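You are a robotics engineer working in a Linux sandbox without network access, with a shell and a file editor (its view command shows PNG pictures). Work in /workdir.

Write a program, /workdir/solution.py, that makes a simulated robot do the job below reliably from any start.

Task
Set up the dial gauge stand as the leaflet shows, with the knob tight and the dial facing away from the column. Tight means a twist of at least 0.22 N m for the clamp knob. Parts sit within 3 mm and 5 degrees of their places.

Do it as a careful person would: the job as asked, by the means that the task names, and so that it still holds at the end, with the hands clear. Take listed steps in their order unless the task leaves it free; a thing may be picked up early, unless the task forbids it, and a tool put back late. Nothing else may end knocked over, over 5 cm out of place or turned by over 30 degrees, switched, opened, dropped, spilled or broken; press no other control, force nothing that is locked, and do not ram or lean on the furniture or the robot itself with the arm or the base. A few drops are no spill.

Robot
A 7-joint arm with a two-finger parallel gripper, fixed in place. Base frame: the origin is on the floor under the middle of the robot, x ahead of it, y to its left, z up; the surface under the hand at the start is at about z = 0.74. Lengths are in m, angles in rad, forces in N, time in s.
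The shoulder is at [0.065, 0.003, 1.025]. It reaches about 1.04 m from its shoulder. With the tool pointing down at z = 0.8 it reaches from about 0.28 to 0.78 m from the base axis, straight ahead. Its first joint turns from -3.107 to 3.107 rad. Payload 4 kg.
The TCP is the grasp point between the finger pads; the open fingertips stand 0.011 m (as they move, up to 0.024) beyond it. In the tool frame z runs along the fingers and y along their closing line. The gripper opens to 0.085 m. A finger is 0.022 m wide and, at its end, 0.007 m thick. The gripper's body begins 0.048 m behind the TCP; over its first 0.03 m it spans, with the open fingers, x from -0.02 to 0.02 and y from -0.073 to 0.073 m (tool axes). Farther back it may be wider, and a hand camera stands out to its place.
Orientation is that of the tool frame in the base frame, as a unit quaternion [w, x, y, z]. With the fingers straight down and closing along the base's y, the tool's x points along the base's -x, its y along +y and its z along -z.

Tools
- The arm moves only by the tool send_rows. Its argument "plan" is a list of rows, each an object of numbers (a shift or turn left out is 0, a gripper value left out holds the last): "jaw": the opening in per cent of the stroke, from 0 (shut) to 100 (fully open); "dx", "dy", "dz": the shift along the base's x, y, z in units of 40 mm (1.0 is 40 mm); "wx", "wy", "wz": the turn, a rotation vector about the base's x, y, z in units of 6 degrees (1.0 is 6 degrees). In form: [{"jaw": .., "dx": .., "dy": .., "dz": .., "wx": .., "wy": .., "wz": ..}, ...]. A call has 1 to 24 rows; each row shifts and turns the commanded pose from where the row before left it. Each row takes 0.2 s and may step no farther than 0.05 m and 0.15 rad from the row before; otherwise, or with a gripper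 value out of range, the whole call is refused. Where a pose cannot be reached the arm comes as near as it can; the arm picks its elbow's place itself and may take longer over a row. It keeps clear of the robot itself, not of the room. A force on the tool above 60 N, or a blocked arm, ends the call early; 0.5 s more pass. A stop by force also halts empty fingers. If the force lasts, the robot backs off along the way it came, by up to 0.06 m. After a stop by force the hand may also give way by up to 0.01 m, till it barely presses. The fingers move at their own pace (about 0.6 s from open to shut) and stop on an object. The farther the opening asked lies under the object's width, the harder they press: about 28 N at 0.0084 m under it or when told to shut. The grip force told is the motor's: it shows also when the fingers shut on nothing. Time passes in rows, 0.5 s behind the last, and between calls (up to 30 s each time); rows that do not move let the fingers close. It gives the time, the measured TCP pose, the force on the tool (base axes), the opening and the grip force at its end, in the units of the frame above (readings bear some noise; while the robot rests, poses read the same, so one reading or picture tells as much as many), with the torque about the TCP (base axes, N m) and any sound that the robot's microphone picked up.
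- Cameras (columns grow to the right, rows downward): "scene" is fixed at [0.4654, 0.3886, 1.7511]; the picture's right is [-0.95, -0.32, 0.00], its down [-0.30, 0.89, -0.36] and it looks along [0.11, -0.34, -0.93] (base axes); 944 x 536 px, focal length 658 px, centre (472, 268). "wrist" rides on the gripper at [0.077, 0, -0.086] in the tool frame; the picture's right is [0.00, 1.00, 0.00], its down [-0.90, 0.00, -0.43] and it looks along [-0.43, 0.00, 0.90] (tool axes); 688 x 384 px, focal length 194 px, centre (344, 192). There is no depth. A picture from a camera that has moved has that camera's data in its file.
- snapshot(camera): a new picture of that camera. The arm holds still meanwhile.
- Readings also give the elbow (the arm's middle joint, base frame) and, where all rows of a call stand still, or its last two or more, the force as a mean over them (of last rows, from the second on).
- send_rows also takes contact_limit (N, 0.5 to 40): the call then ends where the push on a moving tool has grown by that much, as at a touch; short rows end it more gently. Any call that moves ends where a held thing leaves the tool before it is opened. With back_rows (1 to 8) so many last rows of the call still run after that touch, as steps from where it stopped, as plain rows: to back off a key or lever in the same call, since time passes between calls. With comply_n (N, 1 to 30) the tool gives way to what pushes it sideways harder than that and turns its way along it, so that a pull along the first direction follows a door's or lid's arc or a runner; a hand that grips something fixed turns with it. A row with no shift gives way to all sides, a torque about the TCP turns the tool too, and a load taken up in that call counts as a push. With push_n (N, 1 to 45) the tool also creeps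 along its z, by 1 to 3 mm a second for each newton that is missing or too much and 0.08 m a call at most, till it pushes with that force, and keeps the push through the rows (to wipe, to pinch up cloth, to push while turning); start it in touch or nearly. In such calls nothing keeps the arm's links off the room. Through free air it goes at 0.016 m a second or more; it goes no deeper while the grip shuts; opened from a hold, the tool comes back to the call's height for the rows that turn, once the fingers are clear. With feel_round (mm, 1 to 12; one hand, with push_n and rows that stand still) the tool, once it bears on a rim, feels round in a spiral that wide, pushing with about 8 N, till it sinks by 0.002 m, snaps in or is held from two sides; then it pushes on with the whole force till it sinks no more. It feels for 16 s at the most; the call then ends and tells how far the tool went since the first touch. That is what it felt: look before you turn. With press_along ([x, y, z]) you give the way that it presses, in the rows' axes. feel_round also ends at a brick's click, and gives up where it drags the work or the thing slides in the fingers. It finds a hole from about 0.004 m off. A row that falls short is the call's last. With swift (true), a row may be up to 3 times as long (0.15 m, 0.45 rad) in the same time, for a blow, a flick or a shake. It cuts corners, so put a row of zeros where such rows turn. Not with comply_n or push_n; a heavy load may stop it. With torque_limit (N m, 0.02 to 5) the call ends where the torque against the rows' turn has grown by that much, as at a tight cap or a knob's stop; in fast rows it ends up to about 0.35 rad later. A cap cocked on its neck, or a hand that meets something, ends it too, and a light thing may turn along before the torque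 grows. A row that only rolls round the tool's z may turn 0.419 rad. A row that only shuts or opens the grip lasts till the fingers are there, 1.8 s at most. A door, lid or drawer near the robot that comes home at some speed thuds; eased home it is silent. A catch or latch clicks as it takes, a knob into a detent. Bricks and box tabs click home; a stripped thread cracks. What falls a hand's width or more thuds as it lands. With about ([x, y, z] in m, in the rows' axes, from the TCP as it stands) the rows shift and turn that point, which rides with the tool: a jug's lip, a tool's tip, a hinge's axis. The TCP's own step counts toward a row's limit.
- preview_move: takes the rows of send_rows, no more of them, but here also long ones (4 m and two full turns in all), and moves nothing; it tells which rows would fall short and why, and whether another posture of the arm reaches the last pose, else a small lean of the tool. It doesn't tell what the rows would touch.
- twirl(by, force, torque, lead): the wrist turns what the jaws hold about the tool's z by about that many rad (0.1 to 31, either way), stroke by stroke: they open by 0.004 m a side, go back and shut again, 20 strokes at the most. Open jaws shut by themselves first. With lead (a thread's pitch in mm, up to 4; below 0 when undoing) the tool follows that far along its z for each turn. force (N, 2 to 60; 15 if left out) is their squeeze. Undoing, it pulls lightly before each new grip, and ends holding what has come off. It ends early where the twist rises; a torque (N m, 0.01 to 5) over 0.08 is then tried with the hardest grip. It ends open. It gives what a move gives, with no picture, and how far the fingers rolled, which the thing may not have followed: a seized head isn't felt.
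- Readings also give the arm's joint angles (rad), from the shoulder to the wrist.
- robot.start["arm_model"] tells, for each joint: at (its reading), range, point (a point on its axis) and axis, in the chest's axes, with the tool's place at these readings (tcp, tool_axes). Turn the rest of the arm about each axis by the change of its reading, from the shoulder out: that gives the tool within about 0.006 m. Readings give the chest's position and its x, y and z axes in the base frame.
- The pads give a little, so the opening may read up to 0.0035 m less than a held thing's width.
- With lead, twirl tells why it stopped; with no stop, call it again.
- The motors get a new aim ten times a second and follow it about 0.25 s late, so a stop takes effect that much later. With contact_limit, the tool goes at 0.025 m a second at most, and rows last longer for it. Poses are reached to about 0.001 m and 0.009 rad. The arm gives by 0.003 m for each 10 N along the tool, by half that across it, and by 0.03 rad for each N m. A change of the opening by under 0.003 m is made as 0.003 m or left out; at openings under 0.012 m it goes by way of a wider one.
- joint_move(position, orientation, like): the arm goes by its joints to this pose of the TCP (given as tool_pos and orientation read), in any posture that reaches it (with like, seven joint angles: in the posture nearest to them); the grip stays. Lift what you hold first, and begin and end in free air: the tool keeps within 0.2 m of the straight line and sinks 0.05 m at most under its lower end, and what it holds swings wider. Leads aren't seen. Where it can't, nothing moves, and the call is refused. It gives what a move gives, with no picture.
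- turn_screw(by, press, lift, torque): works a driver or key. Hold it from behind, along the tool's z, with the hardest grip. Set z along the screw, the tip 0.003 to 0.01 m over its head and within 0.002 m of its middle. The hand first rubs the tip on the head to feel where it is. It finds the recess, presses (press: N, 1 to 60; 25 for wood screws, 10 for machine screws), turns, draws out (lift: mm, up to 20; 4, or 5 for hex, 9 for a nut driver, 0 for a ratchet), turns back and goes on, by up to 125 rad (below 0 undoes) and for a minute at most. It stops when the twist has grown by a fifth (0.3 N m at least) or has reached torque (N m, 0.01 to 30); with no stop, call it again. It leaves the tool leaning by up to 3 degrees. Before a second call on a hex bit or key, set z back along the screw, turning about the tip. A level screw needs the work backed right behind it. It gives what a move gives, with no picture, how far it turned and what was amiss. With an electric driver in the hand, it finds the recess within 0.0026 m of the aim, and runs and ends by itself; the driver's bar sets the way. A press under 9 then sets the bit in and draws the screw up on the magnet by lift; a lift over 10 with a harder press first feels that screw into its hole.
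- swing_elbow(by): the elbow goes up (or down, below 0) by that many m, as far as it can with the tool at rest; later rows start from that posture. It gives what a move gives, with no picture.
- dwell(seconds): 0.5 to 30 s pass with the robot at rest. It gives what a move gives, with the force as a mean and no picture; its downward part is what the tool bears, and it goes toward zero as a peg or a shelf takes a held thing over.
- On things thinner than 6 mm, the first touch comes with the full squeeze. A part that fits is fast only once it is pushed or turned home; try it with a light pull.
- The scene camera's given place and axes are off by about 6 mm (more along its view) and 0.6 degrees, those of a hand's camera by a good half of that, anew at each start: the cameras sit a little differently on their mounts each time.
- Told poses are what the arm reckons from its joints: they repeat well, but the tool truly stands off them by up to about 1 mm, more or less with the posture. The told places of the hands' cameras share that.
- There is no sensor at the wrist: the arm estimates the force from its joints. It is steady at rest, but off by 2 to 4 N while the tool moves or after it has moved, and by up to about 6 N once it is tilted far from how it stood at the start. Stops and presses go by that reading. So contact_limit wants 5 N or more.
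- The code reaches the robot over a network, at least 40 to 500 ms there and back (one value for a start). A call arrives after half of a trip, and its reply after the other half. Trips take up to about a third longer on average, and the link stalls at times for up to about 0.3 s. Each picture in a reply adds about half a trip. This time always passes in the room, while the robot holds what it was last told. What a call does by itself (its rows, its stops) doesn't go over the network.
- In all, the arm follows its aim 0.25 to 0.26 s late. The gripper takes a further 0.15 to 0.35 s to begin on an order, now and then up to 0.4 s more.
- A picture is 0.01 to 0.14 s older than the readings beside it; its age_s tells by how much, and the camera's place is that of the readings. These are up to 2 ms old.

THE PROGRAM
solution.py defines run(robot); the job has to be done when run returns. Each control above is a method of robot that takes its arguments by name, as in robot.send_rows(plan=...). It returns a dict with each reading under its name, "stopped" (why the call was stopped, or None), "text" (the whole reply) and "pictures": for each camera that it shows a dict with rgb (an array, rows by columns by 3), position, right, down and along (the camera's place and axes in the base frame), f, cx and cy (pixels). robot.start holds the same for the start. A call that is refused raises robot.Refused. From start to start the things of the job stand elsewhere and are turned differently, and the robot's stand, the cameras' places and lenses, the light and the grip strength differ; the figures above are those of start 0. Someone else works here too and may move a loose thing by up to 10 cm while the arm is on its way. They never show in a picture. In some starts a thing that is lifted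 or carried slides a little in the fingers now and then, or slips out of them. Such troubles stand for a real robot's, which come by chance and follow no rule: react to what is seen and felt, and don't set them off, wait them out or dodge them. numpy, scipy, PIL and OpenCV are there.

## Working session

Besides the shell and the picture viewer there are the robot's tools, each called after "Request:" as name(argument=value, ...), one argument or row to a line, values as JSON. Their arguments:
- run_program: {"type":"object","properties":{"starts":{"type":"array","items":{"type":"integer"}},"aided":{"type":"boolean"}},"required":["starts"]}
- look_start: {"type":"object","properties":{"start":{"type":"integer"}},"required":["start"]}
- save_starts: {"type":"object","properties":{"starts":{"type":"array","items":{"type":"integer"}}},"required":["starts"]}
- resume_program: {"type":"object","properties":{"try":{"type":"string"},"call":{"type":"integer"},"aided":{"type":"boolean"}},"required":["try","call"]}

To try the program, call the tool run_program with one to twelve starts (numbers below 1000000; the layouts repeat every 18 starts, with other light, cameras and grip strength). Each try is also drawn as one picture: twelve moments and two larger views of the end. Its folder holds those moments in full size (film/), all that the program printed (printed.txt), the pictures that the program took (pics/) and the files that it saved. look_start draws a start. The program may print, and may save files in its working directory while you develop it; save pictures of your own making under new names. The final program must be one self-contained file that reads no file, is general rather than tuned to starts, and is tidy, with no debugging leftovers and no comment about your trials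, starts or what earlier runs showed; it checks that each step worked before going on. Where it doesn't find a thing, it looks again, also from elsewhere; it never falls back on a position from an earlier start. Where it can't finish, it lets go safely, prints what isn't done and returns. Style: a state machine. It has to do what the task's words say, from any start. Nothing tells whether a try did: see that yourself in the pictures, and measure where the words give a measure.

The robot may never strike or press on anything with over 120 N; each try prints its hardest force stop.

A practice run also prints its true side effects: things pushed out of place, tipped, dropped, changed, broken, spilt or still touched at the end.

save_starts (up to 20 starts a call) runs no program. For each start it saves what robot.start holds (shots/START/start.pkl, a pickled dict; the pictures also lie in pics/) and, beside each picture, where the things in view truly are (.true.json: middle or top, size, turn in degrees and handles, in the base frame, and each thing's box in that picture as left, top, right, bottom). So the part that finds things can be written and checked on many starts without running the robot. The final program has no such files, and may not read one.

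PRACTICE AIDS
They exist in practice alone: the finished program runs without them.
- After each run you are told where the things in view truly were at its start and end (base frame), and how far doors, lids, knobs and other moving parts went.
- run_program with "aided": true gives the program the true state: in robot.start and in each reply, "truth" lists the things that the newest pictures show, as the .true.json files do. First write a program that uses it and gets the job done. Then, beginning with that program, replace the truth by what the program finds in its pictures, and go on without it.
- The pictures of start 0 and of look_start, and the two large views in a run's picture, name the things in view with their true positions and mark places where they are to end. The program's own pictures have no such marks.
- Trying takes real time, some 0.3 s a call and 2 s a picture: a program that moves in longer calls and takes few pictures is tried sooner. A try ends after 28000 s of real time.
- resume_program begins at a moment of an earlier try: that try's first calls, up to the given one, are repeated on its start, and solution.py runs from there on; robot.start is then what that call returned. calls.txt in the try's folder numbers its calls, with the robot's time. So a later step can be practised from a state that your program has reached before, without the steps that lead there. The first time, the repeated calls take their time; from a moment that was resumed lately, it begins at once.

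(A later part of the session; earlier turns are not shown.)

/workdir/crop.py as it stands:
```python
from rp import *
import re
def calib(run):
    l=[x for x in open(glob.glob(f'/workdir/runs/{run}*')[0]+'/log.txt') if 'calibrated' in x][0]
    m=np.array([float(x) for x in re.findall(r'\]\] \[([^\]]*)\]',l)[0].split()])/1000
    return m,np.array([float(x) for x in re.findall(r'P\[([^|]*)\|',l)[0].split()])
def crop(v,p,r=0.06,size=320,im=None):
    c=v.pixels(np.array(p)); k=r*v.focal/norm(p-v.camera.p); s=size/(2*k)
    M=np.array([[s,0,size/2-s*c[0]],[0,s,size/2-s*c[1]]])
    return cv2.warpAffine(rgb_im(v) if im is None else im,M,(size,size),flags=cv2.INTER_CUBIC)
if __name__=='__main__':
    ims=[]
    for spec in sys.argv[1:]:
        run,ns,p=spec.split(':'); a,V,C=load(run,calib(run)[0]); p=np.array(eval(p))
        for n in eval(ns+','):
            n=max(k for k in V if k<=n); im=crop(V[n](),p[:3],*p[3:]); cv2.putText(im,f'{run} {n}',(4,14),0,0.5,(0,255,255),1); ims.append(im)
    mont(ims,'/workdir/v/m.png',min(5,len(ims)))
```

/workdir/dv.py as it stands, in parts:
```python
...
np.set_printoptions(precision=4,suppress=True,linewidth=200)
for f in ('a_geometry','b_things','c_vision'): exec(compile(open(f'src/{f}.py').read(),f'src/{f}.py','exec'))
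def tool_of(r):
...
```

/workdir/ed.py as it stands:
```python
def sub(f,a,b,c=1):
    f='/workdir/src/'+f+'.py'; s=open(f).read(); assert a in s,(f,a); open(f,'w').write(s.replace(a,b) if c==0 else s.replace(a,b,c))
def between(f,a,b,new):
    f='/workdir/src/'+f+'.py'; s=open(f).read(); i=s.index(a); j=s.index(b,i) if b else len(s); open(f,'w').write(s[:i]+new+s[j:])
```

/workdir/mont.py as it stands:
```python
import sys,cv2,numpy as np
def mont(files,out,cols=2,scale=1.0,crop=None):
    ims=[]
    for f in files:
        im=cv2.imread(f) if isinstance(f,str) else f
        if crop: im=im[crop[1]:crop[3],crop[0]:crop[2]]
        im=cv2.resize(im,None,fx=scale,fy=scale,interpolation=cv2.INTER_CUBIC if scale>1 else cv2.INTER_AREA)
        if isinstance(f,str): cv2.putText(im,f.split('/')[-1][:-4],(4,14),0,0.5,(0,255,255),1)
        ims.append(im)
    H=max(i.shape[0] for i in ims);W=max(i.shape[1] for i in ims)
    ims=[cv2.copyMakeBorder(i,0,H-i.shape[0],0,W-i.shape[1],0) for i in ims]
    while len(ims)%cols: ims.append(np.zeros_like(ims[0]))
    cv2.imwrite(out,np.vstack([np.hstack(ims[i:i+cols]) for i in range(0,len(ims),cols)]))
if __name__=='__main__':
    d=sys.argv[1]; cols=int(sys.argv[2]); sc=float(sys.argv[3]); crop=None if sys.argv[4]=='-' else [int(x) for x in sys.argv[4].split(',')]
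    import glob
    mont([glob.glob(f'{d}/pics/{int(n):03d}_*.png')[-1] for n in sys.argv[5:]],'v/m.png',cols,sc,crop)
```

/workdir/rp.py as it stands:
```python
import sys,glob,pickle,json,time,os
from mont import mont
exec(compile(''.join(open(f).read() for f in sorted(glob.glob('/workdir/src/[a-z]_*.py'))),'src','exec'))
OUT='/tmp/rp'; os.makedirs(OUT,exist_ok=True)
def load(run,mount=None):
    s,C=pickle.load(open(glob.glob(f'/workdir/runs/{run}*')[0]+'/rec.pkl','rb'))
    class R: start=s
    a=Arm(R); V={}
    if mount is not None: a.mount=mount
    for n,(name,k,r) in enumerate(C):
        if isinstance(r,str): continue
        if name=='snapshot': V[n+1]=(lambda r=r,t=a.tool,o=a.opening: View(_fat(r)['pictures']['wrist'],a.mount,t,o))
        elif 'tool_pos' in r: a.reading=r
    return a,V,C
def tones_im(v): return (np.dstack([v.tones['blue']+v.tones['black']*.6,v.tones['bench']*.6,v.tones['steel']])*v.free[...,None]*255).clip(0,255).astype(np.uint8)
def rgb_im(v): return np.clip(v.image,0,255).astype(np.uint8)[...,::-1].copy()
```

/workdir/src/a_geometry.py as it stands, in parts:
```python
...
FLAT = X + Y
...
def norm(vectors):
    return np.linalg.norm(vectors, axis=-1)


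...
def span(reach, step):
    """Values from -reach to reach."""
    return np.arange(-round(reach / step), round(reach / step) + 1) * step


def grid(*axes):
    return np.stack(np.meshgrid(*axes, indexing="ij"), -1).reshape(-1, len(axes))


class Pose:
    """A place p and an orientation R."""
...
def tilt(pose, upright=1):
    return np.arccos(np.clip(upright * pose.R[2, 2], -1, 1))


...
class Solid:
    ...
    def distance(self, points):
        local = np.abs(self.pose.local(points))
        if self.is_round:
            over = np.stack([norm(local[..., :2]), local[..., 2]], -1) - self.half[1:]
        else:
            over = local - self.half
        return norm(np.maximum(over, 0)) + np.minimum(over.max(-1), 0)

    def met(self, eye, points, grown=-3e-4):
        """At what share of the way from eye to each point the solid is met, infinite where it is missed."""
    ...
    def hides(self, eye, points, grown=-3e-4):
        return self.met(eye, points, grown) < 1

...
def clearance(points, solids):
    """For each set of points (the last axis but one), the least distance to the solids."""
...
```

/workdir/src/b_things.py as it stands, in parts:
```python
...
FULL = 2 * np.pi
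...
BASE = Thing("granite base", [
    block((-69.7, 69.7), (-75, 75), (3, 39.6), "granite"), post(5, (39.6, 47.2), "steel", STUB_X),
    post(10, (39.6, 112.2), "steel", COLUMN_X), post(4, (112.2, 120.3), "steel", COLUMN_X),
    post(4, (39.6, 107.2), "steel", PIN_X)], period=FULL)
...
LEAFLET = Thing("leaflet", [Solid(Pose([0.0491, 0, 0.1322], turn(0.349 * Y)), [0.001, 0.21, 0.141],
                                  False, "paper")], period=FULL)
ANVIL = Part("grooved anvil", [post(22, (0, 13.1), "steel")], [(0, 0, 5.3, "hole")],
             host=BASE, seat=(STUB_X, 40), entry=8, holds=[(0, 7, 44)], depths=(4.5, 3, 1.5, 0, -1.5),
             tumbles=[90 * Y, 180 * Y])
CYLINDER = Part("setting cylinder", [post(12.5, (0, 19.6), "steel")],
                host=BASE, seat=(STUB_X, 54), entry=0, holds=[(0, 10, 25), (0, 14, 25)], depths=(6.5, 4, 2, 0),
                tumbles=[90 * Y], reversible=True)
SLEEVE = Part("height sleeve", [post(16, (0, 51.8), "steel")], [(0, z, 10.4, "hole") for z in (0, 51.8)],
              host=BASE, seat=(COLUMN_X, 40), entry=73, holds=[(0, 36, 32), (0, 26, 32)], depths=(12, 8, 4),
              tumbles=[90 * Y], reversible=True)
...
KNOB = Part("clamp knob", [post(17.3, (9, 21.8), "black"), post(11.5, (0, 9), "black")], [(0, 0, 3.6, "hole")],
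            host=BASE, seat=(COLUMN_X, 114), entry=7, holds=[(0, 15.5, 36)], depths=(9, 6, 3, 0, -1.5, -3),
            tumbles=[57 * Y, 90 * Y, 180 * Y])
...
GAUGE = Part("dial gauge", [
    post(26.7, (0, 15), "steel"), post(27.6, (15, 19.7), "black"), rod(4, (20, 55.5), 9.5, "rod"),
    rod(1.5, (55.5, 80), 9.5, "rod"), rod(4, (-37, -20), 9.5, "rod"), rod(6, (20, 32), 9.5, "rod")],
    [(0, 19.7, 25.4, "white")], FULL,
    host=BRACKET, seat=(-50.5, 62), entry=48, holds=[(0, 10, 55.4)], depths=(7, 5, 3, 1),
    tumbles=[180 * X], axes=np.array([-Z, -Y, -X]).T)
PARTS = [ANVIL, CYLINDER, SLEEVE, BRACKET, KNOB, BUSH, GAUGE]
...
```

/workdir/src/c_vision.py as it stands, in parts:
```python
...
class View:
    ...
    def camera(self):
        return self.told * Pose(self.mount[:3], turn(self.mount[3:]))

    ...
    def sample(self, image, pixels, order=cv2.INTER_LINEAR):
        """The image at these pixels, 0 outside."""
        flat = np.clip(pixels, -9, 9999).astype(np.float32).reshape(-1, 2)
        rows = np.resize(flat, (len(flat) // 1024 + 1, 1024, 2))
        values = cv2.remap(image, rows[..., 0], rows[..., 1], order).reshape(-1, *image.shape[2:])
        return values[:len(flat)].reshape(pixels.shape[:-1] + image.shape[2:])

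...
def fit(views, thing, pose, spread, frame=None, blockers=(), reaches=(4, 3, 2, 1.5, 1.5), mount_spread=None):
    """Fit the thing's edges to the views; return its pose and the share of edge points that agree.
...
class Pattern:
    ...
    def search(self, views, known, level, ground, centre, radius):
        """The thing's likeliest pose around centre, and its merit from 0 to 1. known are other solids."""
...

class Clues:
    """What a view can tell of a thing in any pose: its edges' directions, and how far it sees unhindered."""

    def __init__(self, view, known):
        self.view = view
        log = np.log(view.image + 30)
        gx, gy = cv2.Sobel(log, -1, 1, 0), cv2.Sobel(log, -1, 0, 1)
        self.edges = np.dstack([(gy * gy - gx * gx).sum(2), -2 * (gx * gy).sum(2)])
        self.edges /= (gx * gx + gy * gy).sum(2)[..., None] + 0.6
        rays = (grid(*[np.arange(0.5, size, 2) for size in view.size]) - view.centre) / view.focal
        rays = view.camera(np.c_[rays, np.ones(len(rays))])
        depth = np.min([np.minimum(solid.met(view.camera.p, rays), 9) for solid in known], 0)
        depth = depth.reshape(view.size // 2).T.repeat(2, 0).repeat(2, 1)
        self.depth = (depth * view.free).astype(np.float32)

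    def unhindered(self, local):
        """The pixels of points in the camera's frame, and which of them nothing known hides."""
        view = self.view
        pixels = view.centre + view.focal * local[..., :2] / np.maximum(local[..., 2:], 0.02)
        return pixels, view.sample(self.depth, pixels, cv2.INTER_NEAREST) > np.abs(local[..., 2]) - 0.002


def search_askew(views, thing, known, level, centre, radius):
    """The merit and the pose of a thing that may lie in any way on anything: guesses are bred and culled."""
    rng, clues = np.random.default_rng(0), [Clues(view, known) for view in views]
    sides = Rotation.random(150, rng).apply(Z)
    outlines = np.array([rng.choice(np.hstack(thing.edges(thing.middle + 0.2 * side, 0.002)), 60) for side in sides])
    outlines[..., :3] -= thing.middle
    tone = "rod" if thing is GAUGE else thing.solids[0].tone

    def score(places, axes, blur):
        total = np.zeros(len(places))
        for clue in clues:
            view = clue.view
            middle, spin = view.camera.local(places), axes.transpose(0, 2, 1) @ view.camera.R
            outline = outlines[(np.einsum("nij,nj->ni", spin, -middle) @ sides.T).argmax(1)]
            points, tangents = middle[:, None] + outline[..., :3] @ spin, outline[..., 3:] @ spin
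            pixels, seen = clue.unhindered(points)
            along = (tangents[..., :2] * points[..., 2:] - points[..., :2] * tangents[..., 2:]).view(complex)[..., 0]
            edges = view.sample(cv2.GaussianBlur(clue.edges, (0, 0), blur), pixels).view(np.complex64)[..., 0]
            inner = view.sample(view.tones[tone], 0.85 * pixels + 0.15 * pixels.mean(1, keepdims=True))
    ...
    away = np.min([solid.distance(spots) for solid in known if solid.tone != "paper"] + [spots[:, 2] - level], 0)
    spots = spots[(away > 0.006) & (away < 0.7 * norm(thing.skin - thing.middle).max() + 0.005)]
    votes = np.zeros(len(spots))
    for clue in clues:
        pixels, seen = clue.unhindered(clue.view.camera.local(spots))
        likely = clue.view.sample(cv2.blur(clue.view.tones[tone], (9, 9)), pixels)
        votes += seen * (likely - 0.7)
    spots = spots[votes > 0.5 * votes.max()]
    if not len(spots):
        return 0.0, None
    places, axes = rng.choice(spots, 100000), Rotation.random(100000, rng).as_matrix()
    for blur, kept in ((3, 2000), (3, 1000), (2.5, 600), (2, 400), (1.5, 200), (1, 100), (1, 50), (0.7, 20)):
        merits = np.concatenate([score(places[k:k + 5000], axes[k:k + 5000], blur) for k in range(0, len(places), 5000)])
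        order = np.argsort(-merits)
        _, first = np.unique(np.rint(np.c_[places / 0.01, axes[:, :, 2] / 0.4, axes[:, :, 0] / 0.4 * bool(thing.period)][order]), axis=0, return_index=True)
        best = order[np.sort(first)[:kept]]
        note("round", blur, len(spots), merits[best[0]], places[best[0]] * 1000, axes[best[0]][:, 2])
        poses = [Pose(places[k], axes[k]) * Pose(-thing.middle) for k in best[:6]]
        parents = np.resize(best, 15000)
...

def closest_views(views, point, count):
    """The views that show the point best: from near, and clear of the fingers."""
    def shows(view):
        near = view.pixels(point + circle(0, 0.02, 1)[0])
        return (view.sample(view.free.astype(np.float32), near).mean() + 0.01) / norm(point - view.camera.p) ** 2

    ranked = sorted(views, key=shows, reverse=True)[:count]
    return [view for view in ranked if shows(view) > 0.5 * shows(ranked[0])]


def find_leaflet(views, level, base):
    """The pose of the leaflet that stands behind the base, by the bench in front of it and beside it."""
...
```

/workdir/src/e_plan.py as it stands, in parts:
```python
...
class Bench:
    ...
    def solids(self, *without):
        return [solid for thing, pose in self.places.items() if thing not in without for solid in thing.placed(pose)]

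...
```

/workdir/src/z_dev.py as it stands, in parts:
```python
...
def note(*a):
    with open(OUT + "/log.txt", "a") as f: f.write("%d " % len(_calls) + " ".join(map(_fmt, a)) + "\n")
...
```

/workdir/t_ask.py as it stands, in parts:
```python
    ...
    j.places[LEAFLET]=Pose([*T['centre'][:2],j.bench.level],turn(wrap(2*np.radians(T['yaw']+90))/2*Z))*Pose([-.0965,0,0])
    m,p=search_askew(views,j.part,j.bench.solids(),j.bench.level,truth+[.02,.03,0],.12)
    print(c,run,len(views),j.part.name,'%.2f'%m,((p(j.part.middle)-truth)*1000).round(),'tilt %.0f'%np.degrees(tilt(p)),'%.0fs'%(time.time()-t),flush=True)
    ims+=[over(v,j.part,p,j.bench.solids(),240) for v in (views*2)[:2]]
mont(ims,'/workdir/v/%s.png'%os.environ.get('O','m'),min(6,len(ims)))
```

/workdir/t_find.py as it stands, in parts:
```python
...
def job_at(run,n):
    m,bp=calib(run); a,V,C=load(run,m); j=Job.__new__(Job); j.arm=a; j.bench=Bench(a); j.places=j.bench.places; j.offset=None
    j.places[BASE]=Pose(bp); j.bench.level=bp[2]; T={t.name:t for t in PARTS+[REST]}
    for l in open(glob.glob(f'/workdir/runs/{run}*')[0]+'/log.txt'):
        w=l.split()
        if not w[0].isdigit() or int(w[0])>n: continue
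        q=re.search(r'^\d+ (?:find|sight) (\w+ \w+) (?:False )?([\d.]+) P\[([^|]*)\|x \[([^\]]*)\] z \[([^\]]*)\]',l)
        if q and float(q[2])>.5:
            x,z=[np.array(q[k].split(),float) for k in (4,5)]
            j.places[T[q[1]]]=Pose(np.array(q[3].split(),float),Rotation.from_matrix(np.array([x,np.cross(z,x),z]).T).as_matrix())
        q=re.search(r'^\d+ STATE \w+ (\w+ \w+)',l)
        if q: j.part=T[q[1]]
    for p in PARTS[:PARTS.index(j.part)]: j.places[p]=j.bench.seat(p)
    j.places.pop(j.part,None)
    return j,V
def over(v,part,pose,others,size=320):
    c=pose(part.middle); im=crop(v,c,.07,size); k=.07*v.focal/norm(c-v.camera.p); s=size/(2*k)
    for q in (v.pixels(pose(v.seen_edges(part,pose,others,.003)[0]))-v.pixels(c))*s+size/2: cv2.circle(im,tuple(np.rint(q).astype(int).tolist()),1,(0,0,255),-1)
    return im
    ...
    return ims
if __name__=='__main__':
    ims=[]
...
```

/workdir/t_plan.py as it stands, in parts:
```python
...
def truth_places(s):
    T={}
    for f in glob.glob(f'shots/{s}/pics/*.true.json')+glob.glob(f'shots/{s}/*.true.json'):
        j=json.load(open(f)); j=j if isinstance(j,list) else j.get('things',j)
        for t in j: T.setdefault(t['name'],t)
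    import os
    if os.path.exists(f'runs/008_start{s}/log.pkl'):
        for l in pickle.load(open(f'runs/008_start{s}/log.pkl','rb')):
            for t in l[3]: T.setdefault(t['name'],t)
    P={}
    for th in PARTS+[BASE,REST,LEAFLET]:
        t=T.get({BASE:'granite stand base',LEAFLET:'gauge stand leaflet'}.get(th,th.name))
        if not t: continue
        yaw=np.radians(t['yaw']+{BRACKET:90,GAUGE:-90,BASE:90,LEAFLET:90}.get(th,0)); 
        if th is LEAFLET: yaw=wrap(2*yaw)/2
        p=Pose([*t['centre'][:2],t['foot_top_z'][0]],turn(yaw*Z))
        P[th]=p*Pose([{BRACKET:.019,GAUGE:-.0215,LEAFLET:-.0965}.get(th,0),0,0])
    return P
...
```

View /workdir/v/m.png

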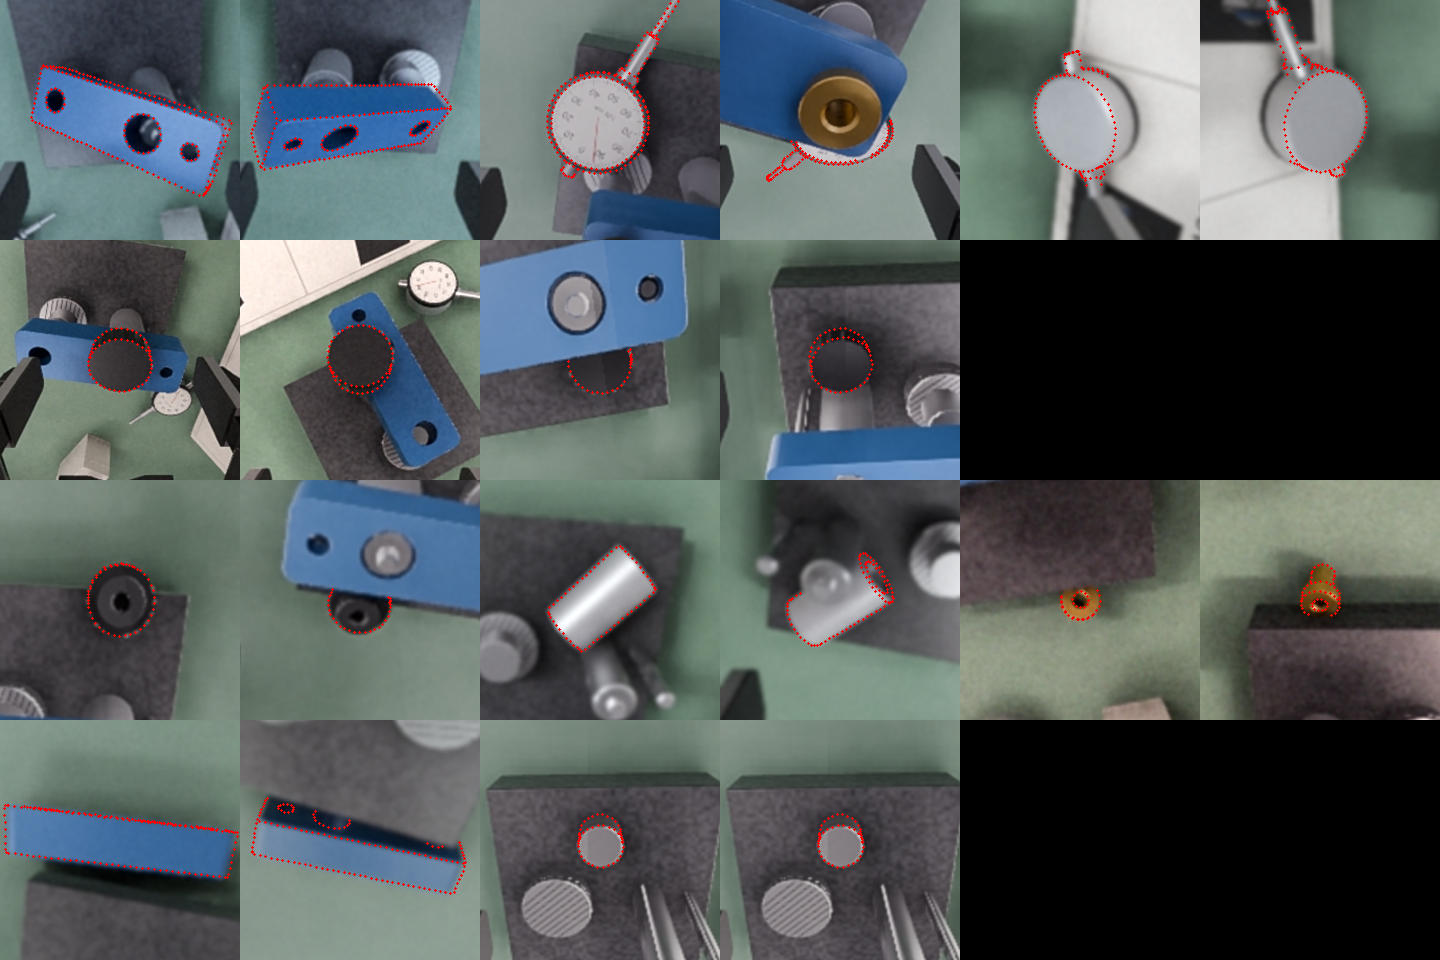

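```bash
cd /workdir && cat > /tmp/e6.py <<'EOF'
import sys,re; sys.path.insert(0,'/workdir')
from ed import *
between('c_vision','class Clues:','def closest_views(','''class Clues:
    """What a view tells of a thing in any pose: which way its edges run, and how far it sees unhindered."""

    def __init__(self, view, known, tone):
        self.view, self.camera, self.tone = view, view.camera, view.tones[tone]
        across, down = (cv2.Sobel(np.log(view.image + 30), -1, *order) for order in ((1, 0), (0, 1)))
        doubled = np.dstack([(down ** 2 - across ** 2).sum(2), -2 * (across * down).sum(2)])
        self.edges = doubled / ((across ** 2 + down ** 2).sum(2)[..., None] + 0.6)      # at twice their angle
        rays = (grid(*[np.arange(0.5, size, 2) for size in view.size]) - view.centre) / view.focal
        rays = self.camera(np.c_[rays, np.ones(len(rays))])
        depth = np.min([np.minimum(solid.met(self.camera.p, rays), 9) for solid in known], 0)
        self.depth = (depth.reshape(view.size // 2).T.repeat(2, 0).repeat(2, 1) * view.free).astype(np.float32)

    def unhindered(self, local):
        """The pixels of points in the camera's frame, and which of them nothing known hides."""
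        pixels = self.view.pixels(local, Pose())
        return pixels, self.view.sample(self.depth, pixels, cv2.INTER_NEAREST) > np.abs(local[..., 2]) - 0.002

    def for_middle(self, spots):
        """How far the tone at each spot speaks for the thing's middle being there."""
        pixels, seen = self.unhindered(self.camera.local(spots))
        return seen * (self.view.sample(cv2.blur(self.tone, (9, 9)), pixels) - 0.7)

    def for_outline(self, points, tangents, blur):
        """How far the view speaks for each outline, which is given in the camera's frame."""
        pixels, seen = self.unhindered(points)
        along = (tangents[..., :2] * points[..., 2:] - points[..., :2] * tangents[..., 2:]) @ [1, 1j]
        edges = self.view.sample(cv2.GaussianBlur(self.edges, (0, 0), blur), pixels) @ [1, 1j]
        inner = self.view.sample(self.tone, 0.85 * pixels + 0.15 * pixels.mean(1, keepdims=True))
        return (seen * ((edges * along.conj() / (along + 1e-12)).real * (1 + blur) + inner - 1.15)).mean(1)


def search_askew(views, thing, known, level, centre, radius):
    """The merit and the pose of a thing that may lie in any way on anything: guesses are culled and bred."""
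    rng, brood = np.random.default_rng(0), 15000
    clues = [Clues(view, known, "rod" if thing is GAUGE else thing.solids[0].tone) for view in views]
    sides = Rotation.random(150, rng).apply(Z)
    outlines = [np.hstack(thing.edges(thing.middle + 0.2 * side, 0.002)) for side in sides]
    lengths = np.array([len(outline) for outline in outlines])
    outlines = np.array([rng.choice(outline, 60) for outline in outlines]) - np.r_[thing.middle, 0, 0, 0]

    def score(middles, axes, blur):
        total = np.zeros(len(middles))
        for clue in clues:
            local, spin = clue.camera.local(middles), axes.transpose(0, 2, 1) @ clue.camera.R
            side = (np.einsum("nij,nj->ni", spin, -local) @ sides.T).argmax(1)
            points, tangents = local[:, None] + outlines[side, :, :3] @ spin, outlines[side, :, 3:] @ spin
            total += clue.for_outline(points, tangents, blur) * lengths[side] / lengths.mean()
        return total

    spots = centre * FLAT + grid(span(radius, 0.005), span(radius, 0.005), level + np.arange(0.008, 0.14, 0.005))
    away = np.min([solid.distance(spots) for solid in known if solid.tone != "paper"] + [spots[:, 2] - level], 0)
    spots = spots[(away > 0.006) & (away < 0.7 * norm(thing.skin - thing.middle).max() + 0.005)]
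    votes = sum(clue.for_middle(spots) for clue in clues)
    middles = rng.choice(spots[votes >= min(0.5 * votes.max(), votes.max())], 8 * brood)
    axes = Rotation.random(8 * brood, rng).as_matrix()
    for blur, kept in ((3, 2000), (3, 1000), (2.5, 600), (2, 400), (1.5, 200), (1, 100), (1, 50), (1, 8)):
        scores = np.concatenate([score(middles[k:k + 5000], axes[k:k + 5000], blur) for k in range(0, len(axes), 5000)])
        order = np.argsort(-scores)
        cells = np.rint(np.c_[middles / 0.01, axes[:, :, 2] / 0.4, axes[:, :, 0] / 0.4 * bool(thing.period)])
        best = order[np.sort(np.unique(cells[order], axis=0, return_index=True)[1])[:kept]]
        parents = np.resize(best, brood)
        shake = rng.normal(size=(brood, 6)) * rng.random((brood, 1)) * blur
        spins = np.outer(rng.random(brood) * (rng.random(brood) < 0.3), FULL * Z)
        shake[:kept] = spins[:kept] = 0
        middles = middles[parents] + 0.0015 * shake[:, :3]
        axes = (Rotation.from_rotvec(0.08 * shake[:, 3:]).as_matrix() @ axes[parents]
                @ Rotation.from_rotvec(spins).as_matrix())
    sightings = []
    for middle, axis in zip(middles[:kept], axes):
        pose, share = fit(views, thing, Pose(middle, axis) * Pose(-thing.middle), [0.003] * 3 + [0.1] * 3,
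                          blockers=known, reaches=(3, 2, 1.5, 1.5))
        evidence = score(pose(thing.middle)[None], pose.R[None], 1)[0]
        sunk = min(clearance(pose(thing.skin), known), pose(thing.skin)[:, 2].min() - level)
        sightings.append((evidence, share, sunk, pose))
    note("askew", *["%.2f %.2f %.0f|" % (a, b, 1000 * c) for a, b, c, _ in sightings])
    return max(sightings, key=lambda entry: entry[0])


''')
EOF
python /tmp/e6.py; python - <<'EOF'
s=open('/workdir/t_ask.py').read()
s=s.replace("""    m,p=search_askew(views,j.part,j.bench.solids(),j.bench.level,truth+[.02,.03,0],.12)
""","""    if os.environ.get('F'):
        e,m,sk,p=search_askew(views,j.part,j.bench.solids(),j.bench.level,truth,.12); j.places[j.part]=p
        for q in PARTS:
            old=j.places.get(q); e,m,sk,p=search_askew(views,q,j.bench.solids(),j.bench.level,truth,.15)
            print(c,len(views),q.name[-5:],'ev %.2f sh %.2f sunk %.0f'%(e,m,sk*1000),p.p.round(2),end=' | ',flush=True)
        print(); continue
    e,m,sk,p=search_askew(views,j.part,j.bench.solids(),j.bench.level,truth+[.02,.03,0],.15)
""").replace("'%.2f'%m,((","'ev %.2f sh %.2f sunk %.0f'%(e,m,sk*1000),((").replace("mont(ims,","ims and mont(ims,")
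open('/workdir/t_ask.py','w').write(s)
EOF
export OMP_NUM_THREADS=1 OPENBLAS_NUM_THREADS=1; (F=1 timeout 550 python t_ask.py cdei > /tmp/r1.txt 2>&1 &) ; timeout 550 python t_ask.py abcdefghij; sleep 200; cat /tmp/r1.txt | tr '|' '\n'
```

```text
a 020*28 2 gauge bracket ev 1.90 sh 0.79 sunk -3 [-0.  1.  1.] tilt 35 6s
b 020*32 7 dial gauge ev 4.51 sh 0.71 sunk -5 [ -7. -22.   3.] tilt 19 21s
c 021*41 5 dial gauge ev 2.96 sh 0.31 sunk -1 [ 11. -44.   4.] tilt 96 15s
d 021*42 5 clamp knob ev 3.03 sh 0.77 sunk 1 [-1. -1.  5.] tilt 1 13s
e 021*46 4 clamp knob ev 0.88 sh 0.57 sunk -2 [ 1. -1.  5.] tilt 36 11s
f 020*23 4 clamp knob ev 2.86 sh 0.67 sunk 1 [ 0. -0. -4.] tilt 179 11s
g 021*41 2 height sleeve ev 1.88 sh 0.61 sunk 1 [0. 1. 2.] tilt 93 6s
h 021*37 2 flanged bush ev 1.30 sh 0.81 sunk -1 [0. 5. 9.] tilt 23 6s
i 021*43 4 gauge bracket ev 3.19 sh 0.65 sunk -1 [ 1.  0. -1.] tilt 90 11s
j 021*46 1 setting cylinder ev 1.07 sh 0.73 sunk -8 [ 1. -7. -5.] tilt 27 3s
c 5 anvil ev 2.80 sh 0.47 sunk -3 [0.84 0.11 0.76] 
 c 5 inder ev 2.43 sh 0.57 sunk -12 [ 0.85 -0.1   0.74] 
 c 5 leeve ev 2.58 sh 0.58 sunk -3 [ 0.85 -0.09  0.75] 
 c 5 acket ev 0.35 sh 0.00 sunk -1 [ 0.89 -0.03  0.78] 
 c 5  knob ev 1.95 sh 0.34 sunk -1 [ 0.85 -0.06  0.76] 
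 c 5  bush ev 0.54 sh 1.00 sunk -8 [ 0.85 -0.1   0.74] 
 c 5 gauge ev 2.60 sh 0.35 sunk -15 [ 0.86 -0.06  0.76] 
 
d 5 anvil ev 2.72 sh 0.57 sunk -4 [0.79 0.02 0.76] 
 d 5 inder ev 2.61 sh 0.52 sunk -5 [0.78 0.01 0.76] 
 d 5 leeve ev 2.06 sh 0.45 sunk -6 [0.86 0.25 0.75] 
 d 5 acket ev 0.70 sh 0.32 sunk -11 [0.7  0.15 0.85] 
 d 5  knob ev 0.74 sh 0.49 sunk 3 [0.71 0.1  0.79] 
 d 5  bush ev 0.24 sh 1.00 sunk -10 [0.88 0.06 0.76] 
 d 5 gauge ev 2.67 sh 0.49 sunk -1 [0.85 0.13 0.78] 
 
e 4 anvil ev 2.39 sh 0.50 sunk -1 [ 0.81 -0.07  0.76] 
 e 4 inder ev 2.17 sh 0.37 sunk -1 [ 0.82 -0.05  0.75] 
 e 4 leeve ev 1.31 sh 0.59 sunk -4 [ 0.83 -0.1   0.76] 
 e 4 acket ev 2.72 sh 0.91 sunk -6 [ 0.71 -0.01  0.83] 
 e 4  knob ev 0.75 sh 0.00 sunk -2 [ 0.72 -0.04  0.78] 
 e 4  bush ev 1.81 sh 0.80 sunk -11 [ 0.75 -0.2   0.78] 
 e 4 gauge ev 2.14 sh 0.36 sunk -5 [ 0.82 -0.13  0.77] 
 
```

```bash
cd /workdir && cat > /tmp/e7.py <<'EOF'
import sys,re; sys.path.insert(0,'/workdir')
from ed import *
sub('c_vision','''    away = np.min([solid.distance(spots) for solid in known if solid.tone != "paper"] + [spots[:, 2] - level], 0)
''','''    away = np.min([solid.distance(spots) for solid in known if solid.tone != "paper"], 0)
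    if thing.period:
        away = np.minimum(away, spots[:, 2] - level)
''')
sub('c_vision','''    votes = sum(clue''','''    if not len(spots):
        return 0, 0, 0, Pose()
    votes = sum(clue''')
sub('c_vision','''        depth = np.min([np.minimum(solid.met(self.camera.p, rays), 9) for solid in known], 0)
        self.depth = (depth.reshape(view.size // 2).T.repeat(2, 0).repeat(2, 1) * view.free).astype(np.float32)
''','''        depth = np.min([np.minimum(solid.met(self.camera.p, rays), 9) for solid in known], 0)
        self.depth = (depth.reshape(view.size // 2).T.repeat(2, 0).repeat(2, 1) * view.free).astype(np.float32)
        if CUT: self.edges[cv2.morphologyEx(self.depth, cv2.MORPH_GRADIENT, np.ones((5, 5))) > 0.015] *= CUT
''')
sub('c_vision','''(edges * along.conj() / (along + 1e-12)).real * (1 + blur) + inner - 1.15''','''np.clip((edges * along.conj() / (along + 1e-12)).real * (1 + blur) / SAT, -1, 1) + inner - 1 - BL''')
sub('c_vision','class Clues:','''import os
CUT, SAT, BL = eval(os.environ.get("P", "0.2, 1, 0.25"))
class Clues:''')
EOF
python /tmp/e7.py; cat > t_ask.py <<'EOF'
from t_find import *
import rp
def cases(pat):
    for d in sorted(glob.glob('runs/'+pat)):
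        L=open(d+'/log.txt').read().splitlines()
        for k,l in enumerate(L):
            if 'DROPPED' in l:
                a=int(l.split()[0]); q=re.search(r'\[\[\[([^\]]*)\] (\S+) (\S+)',l)
                b=next(int(x.split()[0]) for x in L[k:] if re.search('STATE (CHOOSE|SEARCH)',x))
                if q: yield d[5:],a,b,np.array(q[1].split(),float),float(q[3])
def setup(run,a,b):
    f='/tmp/case_%s_%d.pkl'%(run,a); j,V=job_at(run,a)
    if not os.path.exists(f):
        p=find_leaflet([V[n]() for n in sorted(V)[:13]],j.bench.level,j.places[BASE].p); pickle.dump((p.p,p.R),open(f,'wb'))
    j.places[LEAFLET]=Pose(*pickle.load(open(f,'rb')))
    ns=[n for n in sorted(V) if a<n<=b]
    return j,[V[n]() for n in ns[:6]]
if __name__=='__main__':
  ims=[]
  for k,(run,a,b,truth,tl) in enumerate(list(cases('020*'))+list(cases('021*'))):
    if sys.argv[2:] and str(k) not in sys.argv[2:]: continue
    j,views=setup(run,a,b)
    if len(views)<int(sys.argv[1]): continue
    t=time.time(); e,m,sk,p=search_askew(views,j.part,j.bench.solids(),j.bench.level,truth+[.02,.03,0],.15)
    print(k,run,len(views),j.part.name[-6:],'ev %.2f sh %.2f sunk %.0f'%(e,m,sk*1000),((p(j.part.middle)-truth)*1000).round(),'tilt %.0f/%.0f'%(np.degrees(tilt(p)),tl),end=' || ')
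    ims+=[over(v,j.part,p,j.bench.solids(),200) for v in closest_views(views,p.p,1)]
    if os.environ.get('F'):
        old=j.part; j.places[old]=p
        for q in [old]+[x for x in (ANVIL,CYLINDER,SLEEVE,KNOB) if PARTS.index(x)==PARTS.index(old)-1]:
            e,m,sk,p=search_askew(views,q,j.bench.solids(),j.bench.level,truth,.15)
            print(q.name[-4:],'%.2f %.2f %.0f'%(e,m,sk*1000),end=' | ')
    print(flush=True)
  ims and mont(ims,'/workdir/v/%s.png'%os.environ.get('O','m'),min(8,len(ims)))
EOF
sed -i 's/if q and float(q\[2\])>.5:/if q and float(q[2])>.3 and (q[1] not in [t.name for t in j.places] or float(q[2])>.55):/' t_find.py
export OMP_NUM_THREADS=1 OPENBLAS_NUM_THREADS=1; (F=1 P="0,1.5,0.1" O=m2 timeout 570 python t_ask.py 4 > /tmp/r1.txt 2>&1 &) ; F=1 timeout 570 python t_ask.py 4; cat /tmp/r1.txt
```

```text
5 020_start23 4 p knob ev 1.37 sh 0.67 sunk 1 [-0. -0. -4.] tilt 180/180 || knob 0.15 0.00 -18 | 
17 020_start35 4 racket ev 2.42 sh 0.82 sunk 0 [-0. -0. -0.] tilt 1/180 || cket 0.68 0.00 -0 | eeve 0.10 0.00 -18 | 
18 020_start35 4 p knob ev 1.15 sh 0.84 sunk 0 [ 0. -0.  5.] tilt 4/0 || knob 0.15 0.00 -18 | 
19 020_start35 4  gauge ev 1.77 sh 0.57 sunk -1 [13. 17. -2.] tilt 5/90 || auge 0.38 0.34 -8 | 
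25 021_start37 4  gauge ev 1.77 sh 0.70 sunk 1 [-13.  18.  -2.] tilt 1/90 || auge 0.38 0.37 -15 | 
26 021_start38 4 racket ev 1.86 sh 0.55 sunk -1 [ 1.  1. -1.] tilt 92/90 || cket 0.76 0.72 -4 | eeve 0.14 0.38 -17 | 
28 021_start39 6  gauge ev 2.50 sh 0.54 sunk -2 [17. 15. -4.] tilt 1/90 || auge 0.94 0.32 -1 | 
29 021_start40 4  gauge ev 1.67 sh 0.47 sunk -4 [20.  5. -6.] tilt 4/90 || auge 0.58 0.26 -1 | 
33 021_start41 6  gauge ev 1.85 sh 0.50 sunk -1 [-3. 21. -6.] tilt 64/108 || auge 1.40 0.36 -1 | 
34 021_start42 6 p knob ev 2.13 sh 0.79 sunk 1 [-1. -1.  5.] tilt 2/2 || knob 0.23 0.45 -18 | 
36 021_start43 4 racket ev 1.76 sh 0.65 sunk -1 [ 1.  0. -1.] tilt 90/90 || cket 0.39 0.70 -5 | eeve 0.02 0.00 -18 | 
37 021_start44 4 linder ev 0.06 sh 0.00 sunk -18 [ -11. -117.   15.] tilt 176/0 || nder 0.22 0.65 -8 | nvil 0.49 0.38 -4 | 
38 021_start44 6 p knob ev 0.17 sh 0.30 sunk -14 [105.  88.  24.] tilt 148/90 || knob 0.27 0.00 -18 | 
5 020_start23 4 p knob ev 1.69 sh 0.66 sunk 1 [ 0. -0. -4.] tilt 180/180 || knob 0.55 0.39 -10 | 
17 020_start35 4 racket ev 2.40 sh 0.82 sunk 0 [-0. -0. -0.] tilt 0/180 || cket 2.27 0.00 -0 | eeve 0.82 0.42 -15 | 
18 020_start35 4 p knob ev 1.26 sh 0.84 sunk 1 [-0. -0.  5.] tilt 1/0 || knob 1.06 0.28 -2 | 
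19 020_start35 4  gauge ev 1.96 sh 0.53 sunk -3 [14. 17. -1.] tilt 11/90 || auge 1.76 0.48 -7 | 
25 021_start37 4  gauge ev 2.01 sh 0.70 sunk 1 [-13.  18.  -2.] tilt 1/90 || auge 1.21 0.45 -6 | 
26 021_start38 4 racket ev 2.04 sh 0.65 sunk -0 [ 1. -0. -0.] tilt 89/90 || cket 1.76 0.69 -3 | eeve 0.73 0.30 -17 | 
28 021_start39 6  gauge ev 2.67 sh 0.57 sunk -2 [17. 15. -4.] tilt 1/90 || auge 2.14 0.76 -7 | 
29 021_start40 4  gauge ev 1.72 sh 0.43 sunk -4 [21.  5. -6.] tilt 4/90 || auge 1.04 0.45 -14 | 
33 021_start41 6  gauge ev 2.29 sh 0.50 sunk -1 [-3. 21. -6.] tilt 61/108 || auge 2.16 0.32 -2 | 
34 021_start42 6 p knob ev 2.14 sh 0.78 sunk 1 [-1. -1.  5.] tilt 2/2 || knob 0.38 0.44 -18 | 
36 021_start43 4 racket ev 1.99 sh 0.65 sunk -1 [ 1.  0. -1.] tilt 90/90 || cket 1.79 0.68 -2 | eeve 0.52 0.45 -17 | 
37 021_start44 4 linder ev 0.14 sh 0.37 sunk -9 [  -9. -116.   35.] tilt 102/0 || nder 0.71 0.51 -6 | nvil 0.98 0.96 -1 | 
38 021_start44 6 p knob ev 0.33 sh 0.42 sunk -10 [103.  83.  34.] tilt 35/90 || knob 0.28 0.00 -10 | 
i 4  bush ev 0.05 sh 0.00 sunk -18 [0.74 0.19 0.76] | i 4 gauge ev 1.82 sh 0.25 sunk -11 [0.69 0.22 0.75] | 
```

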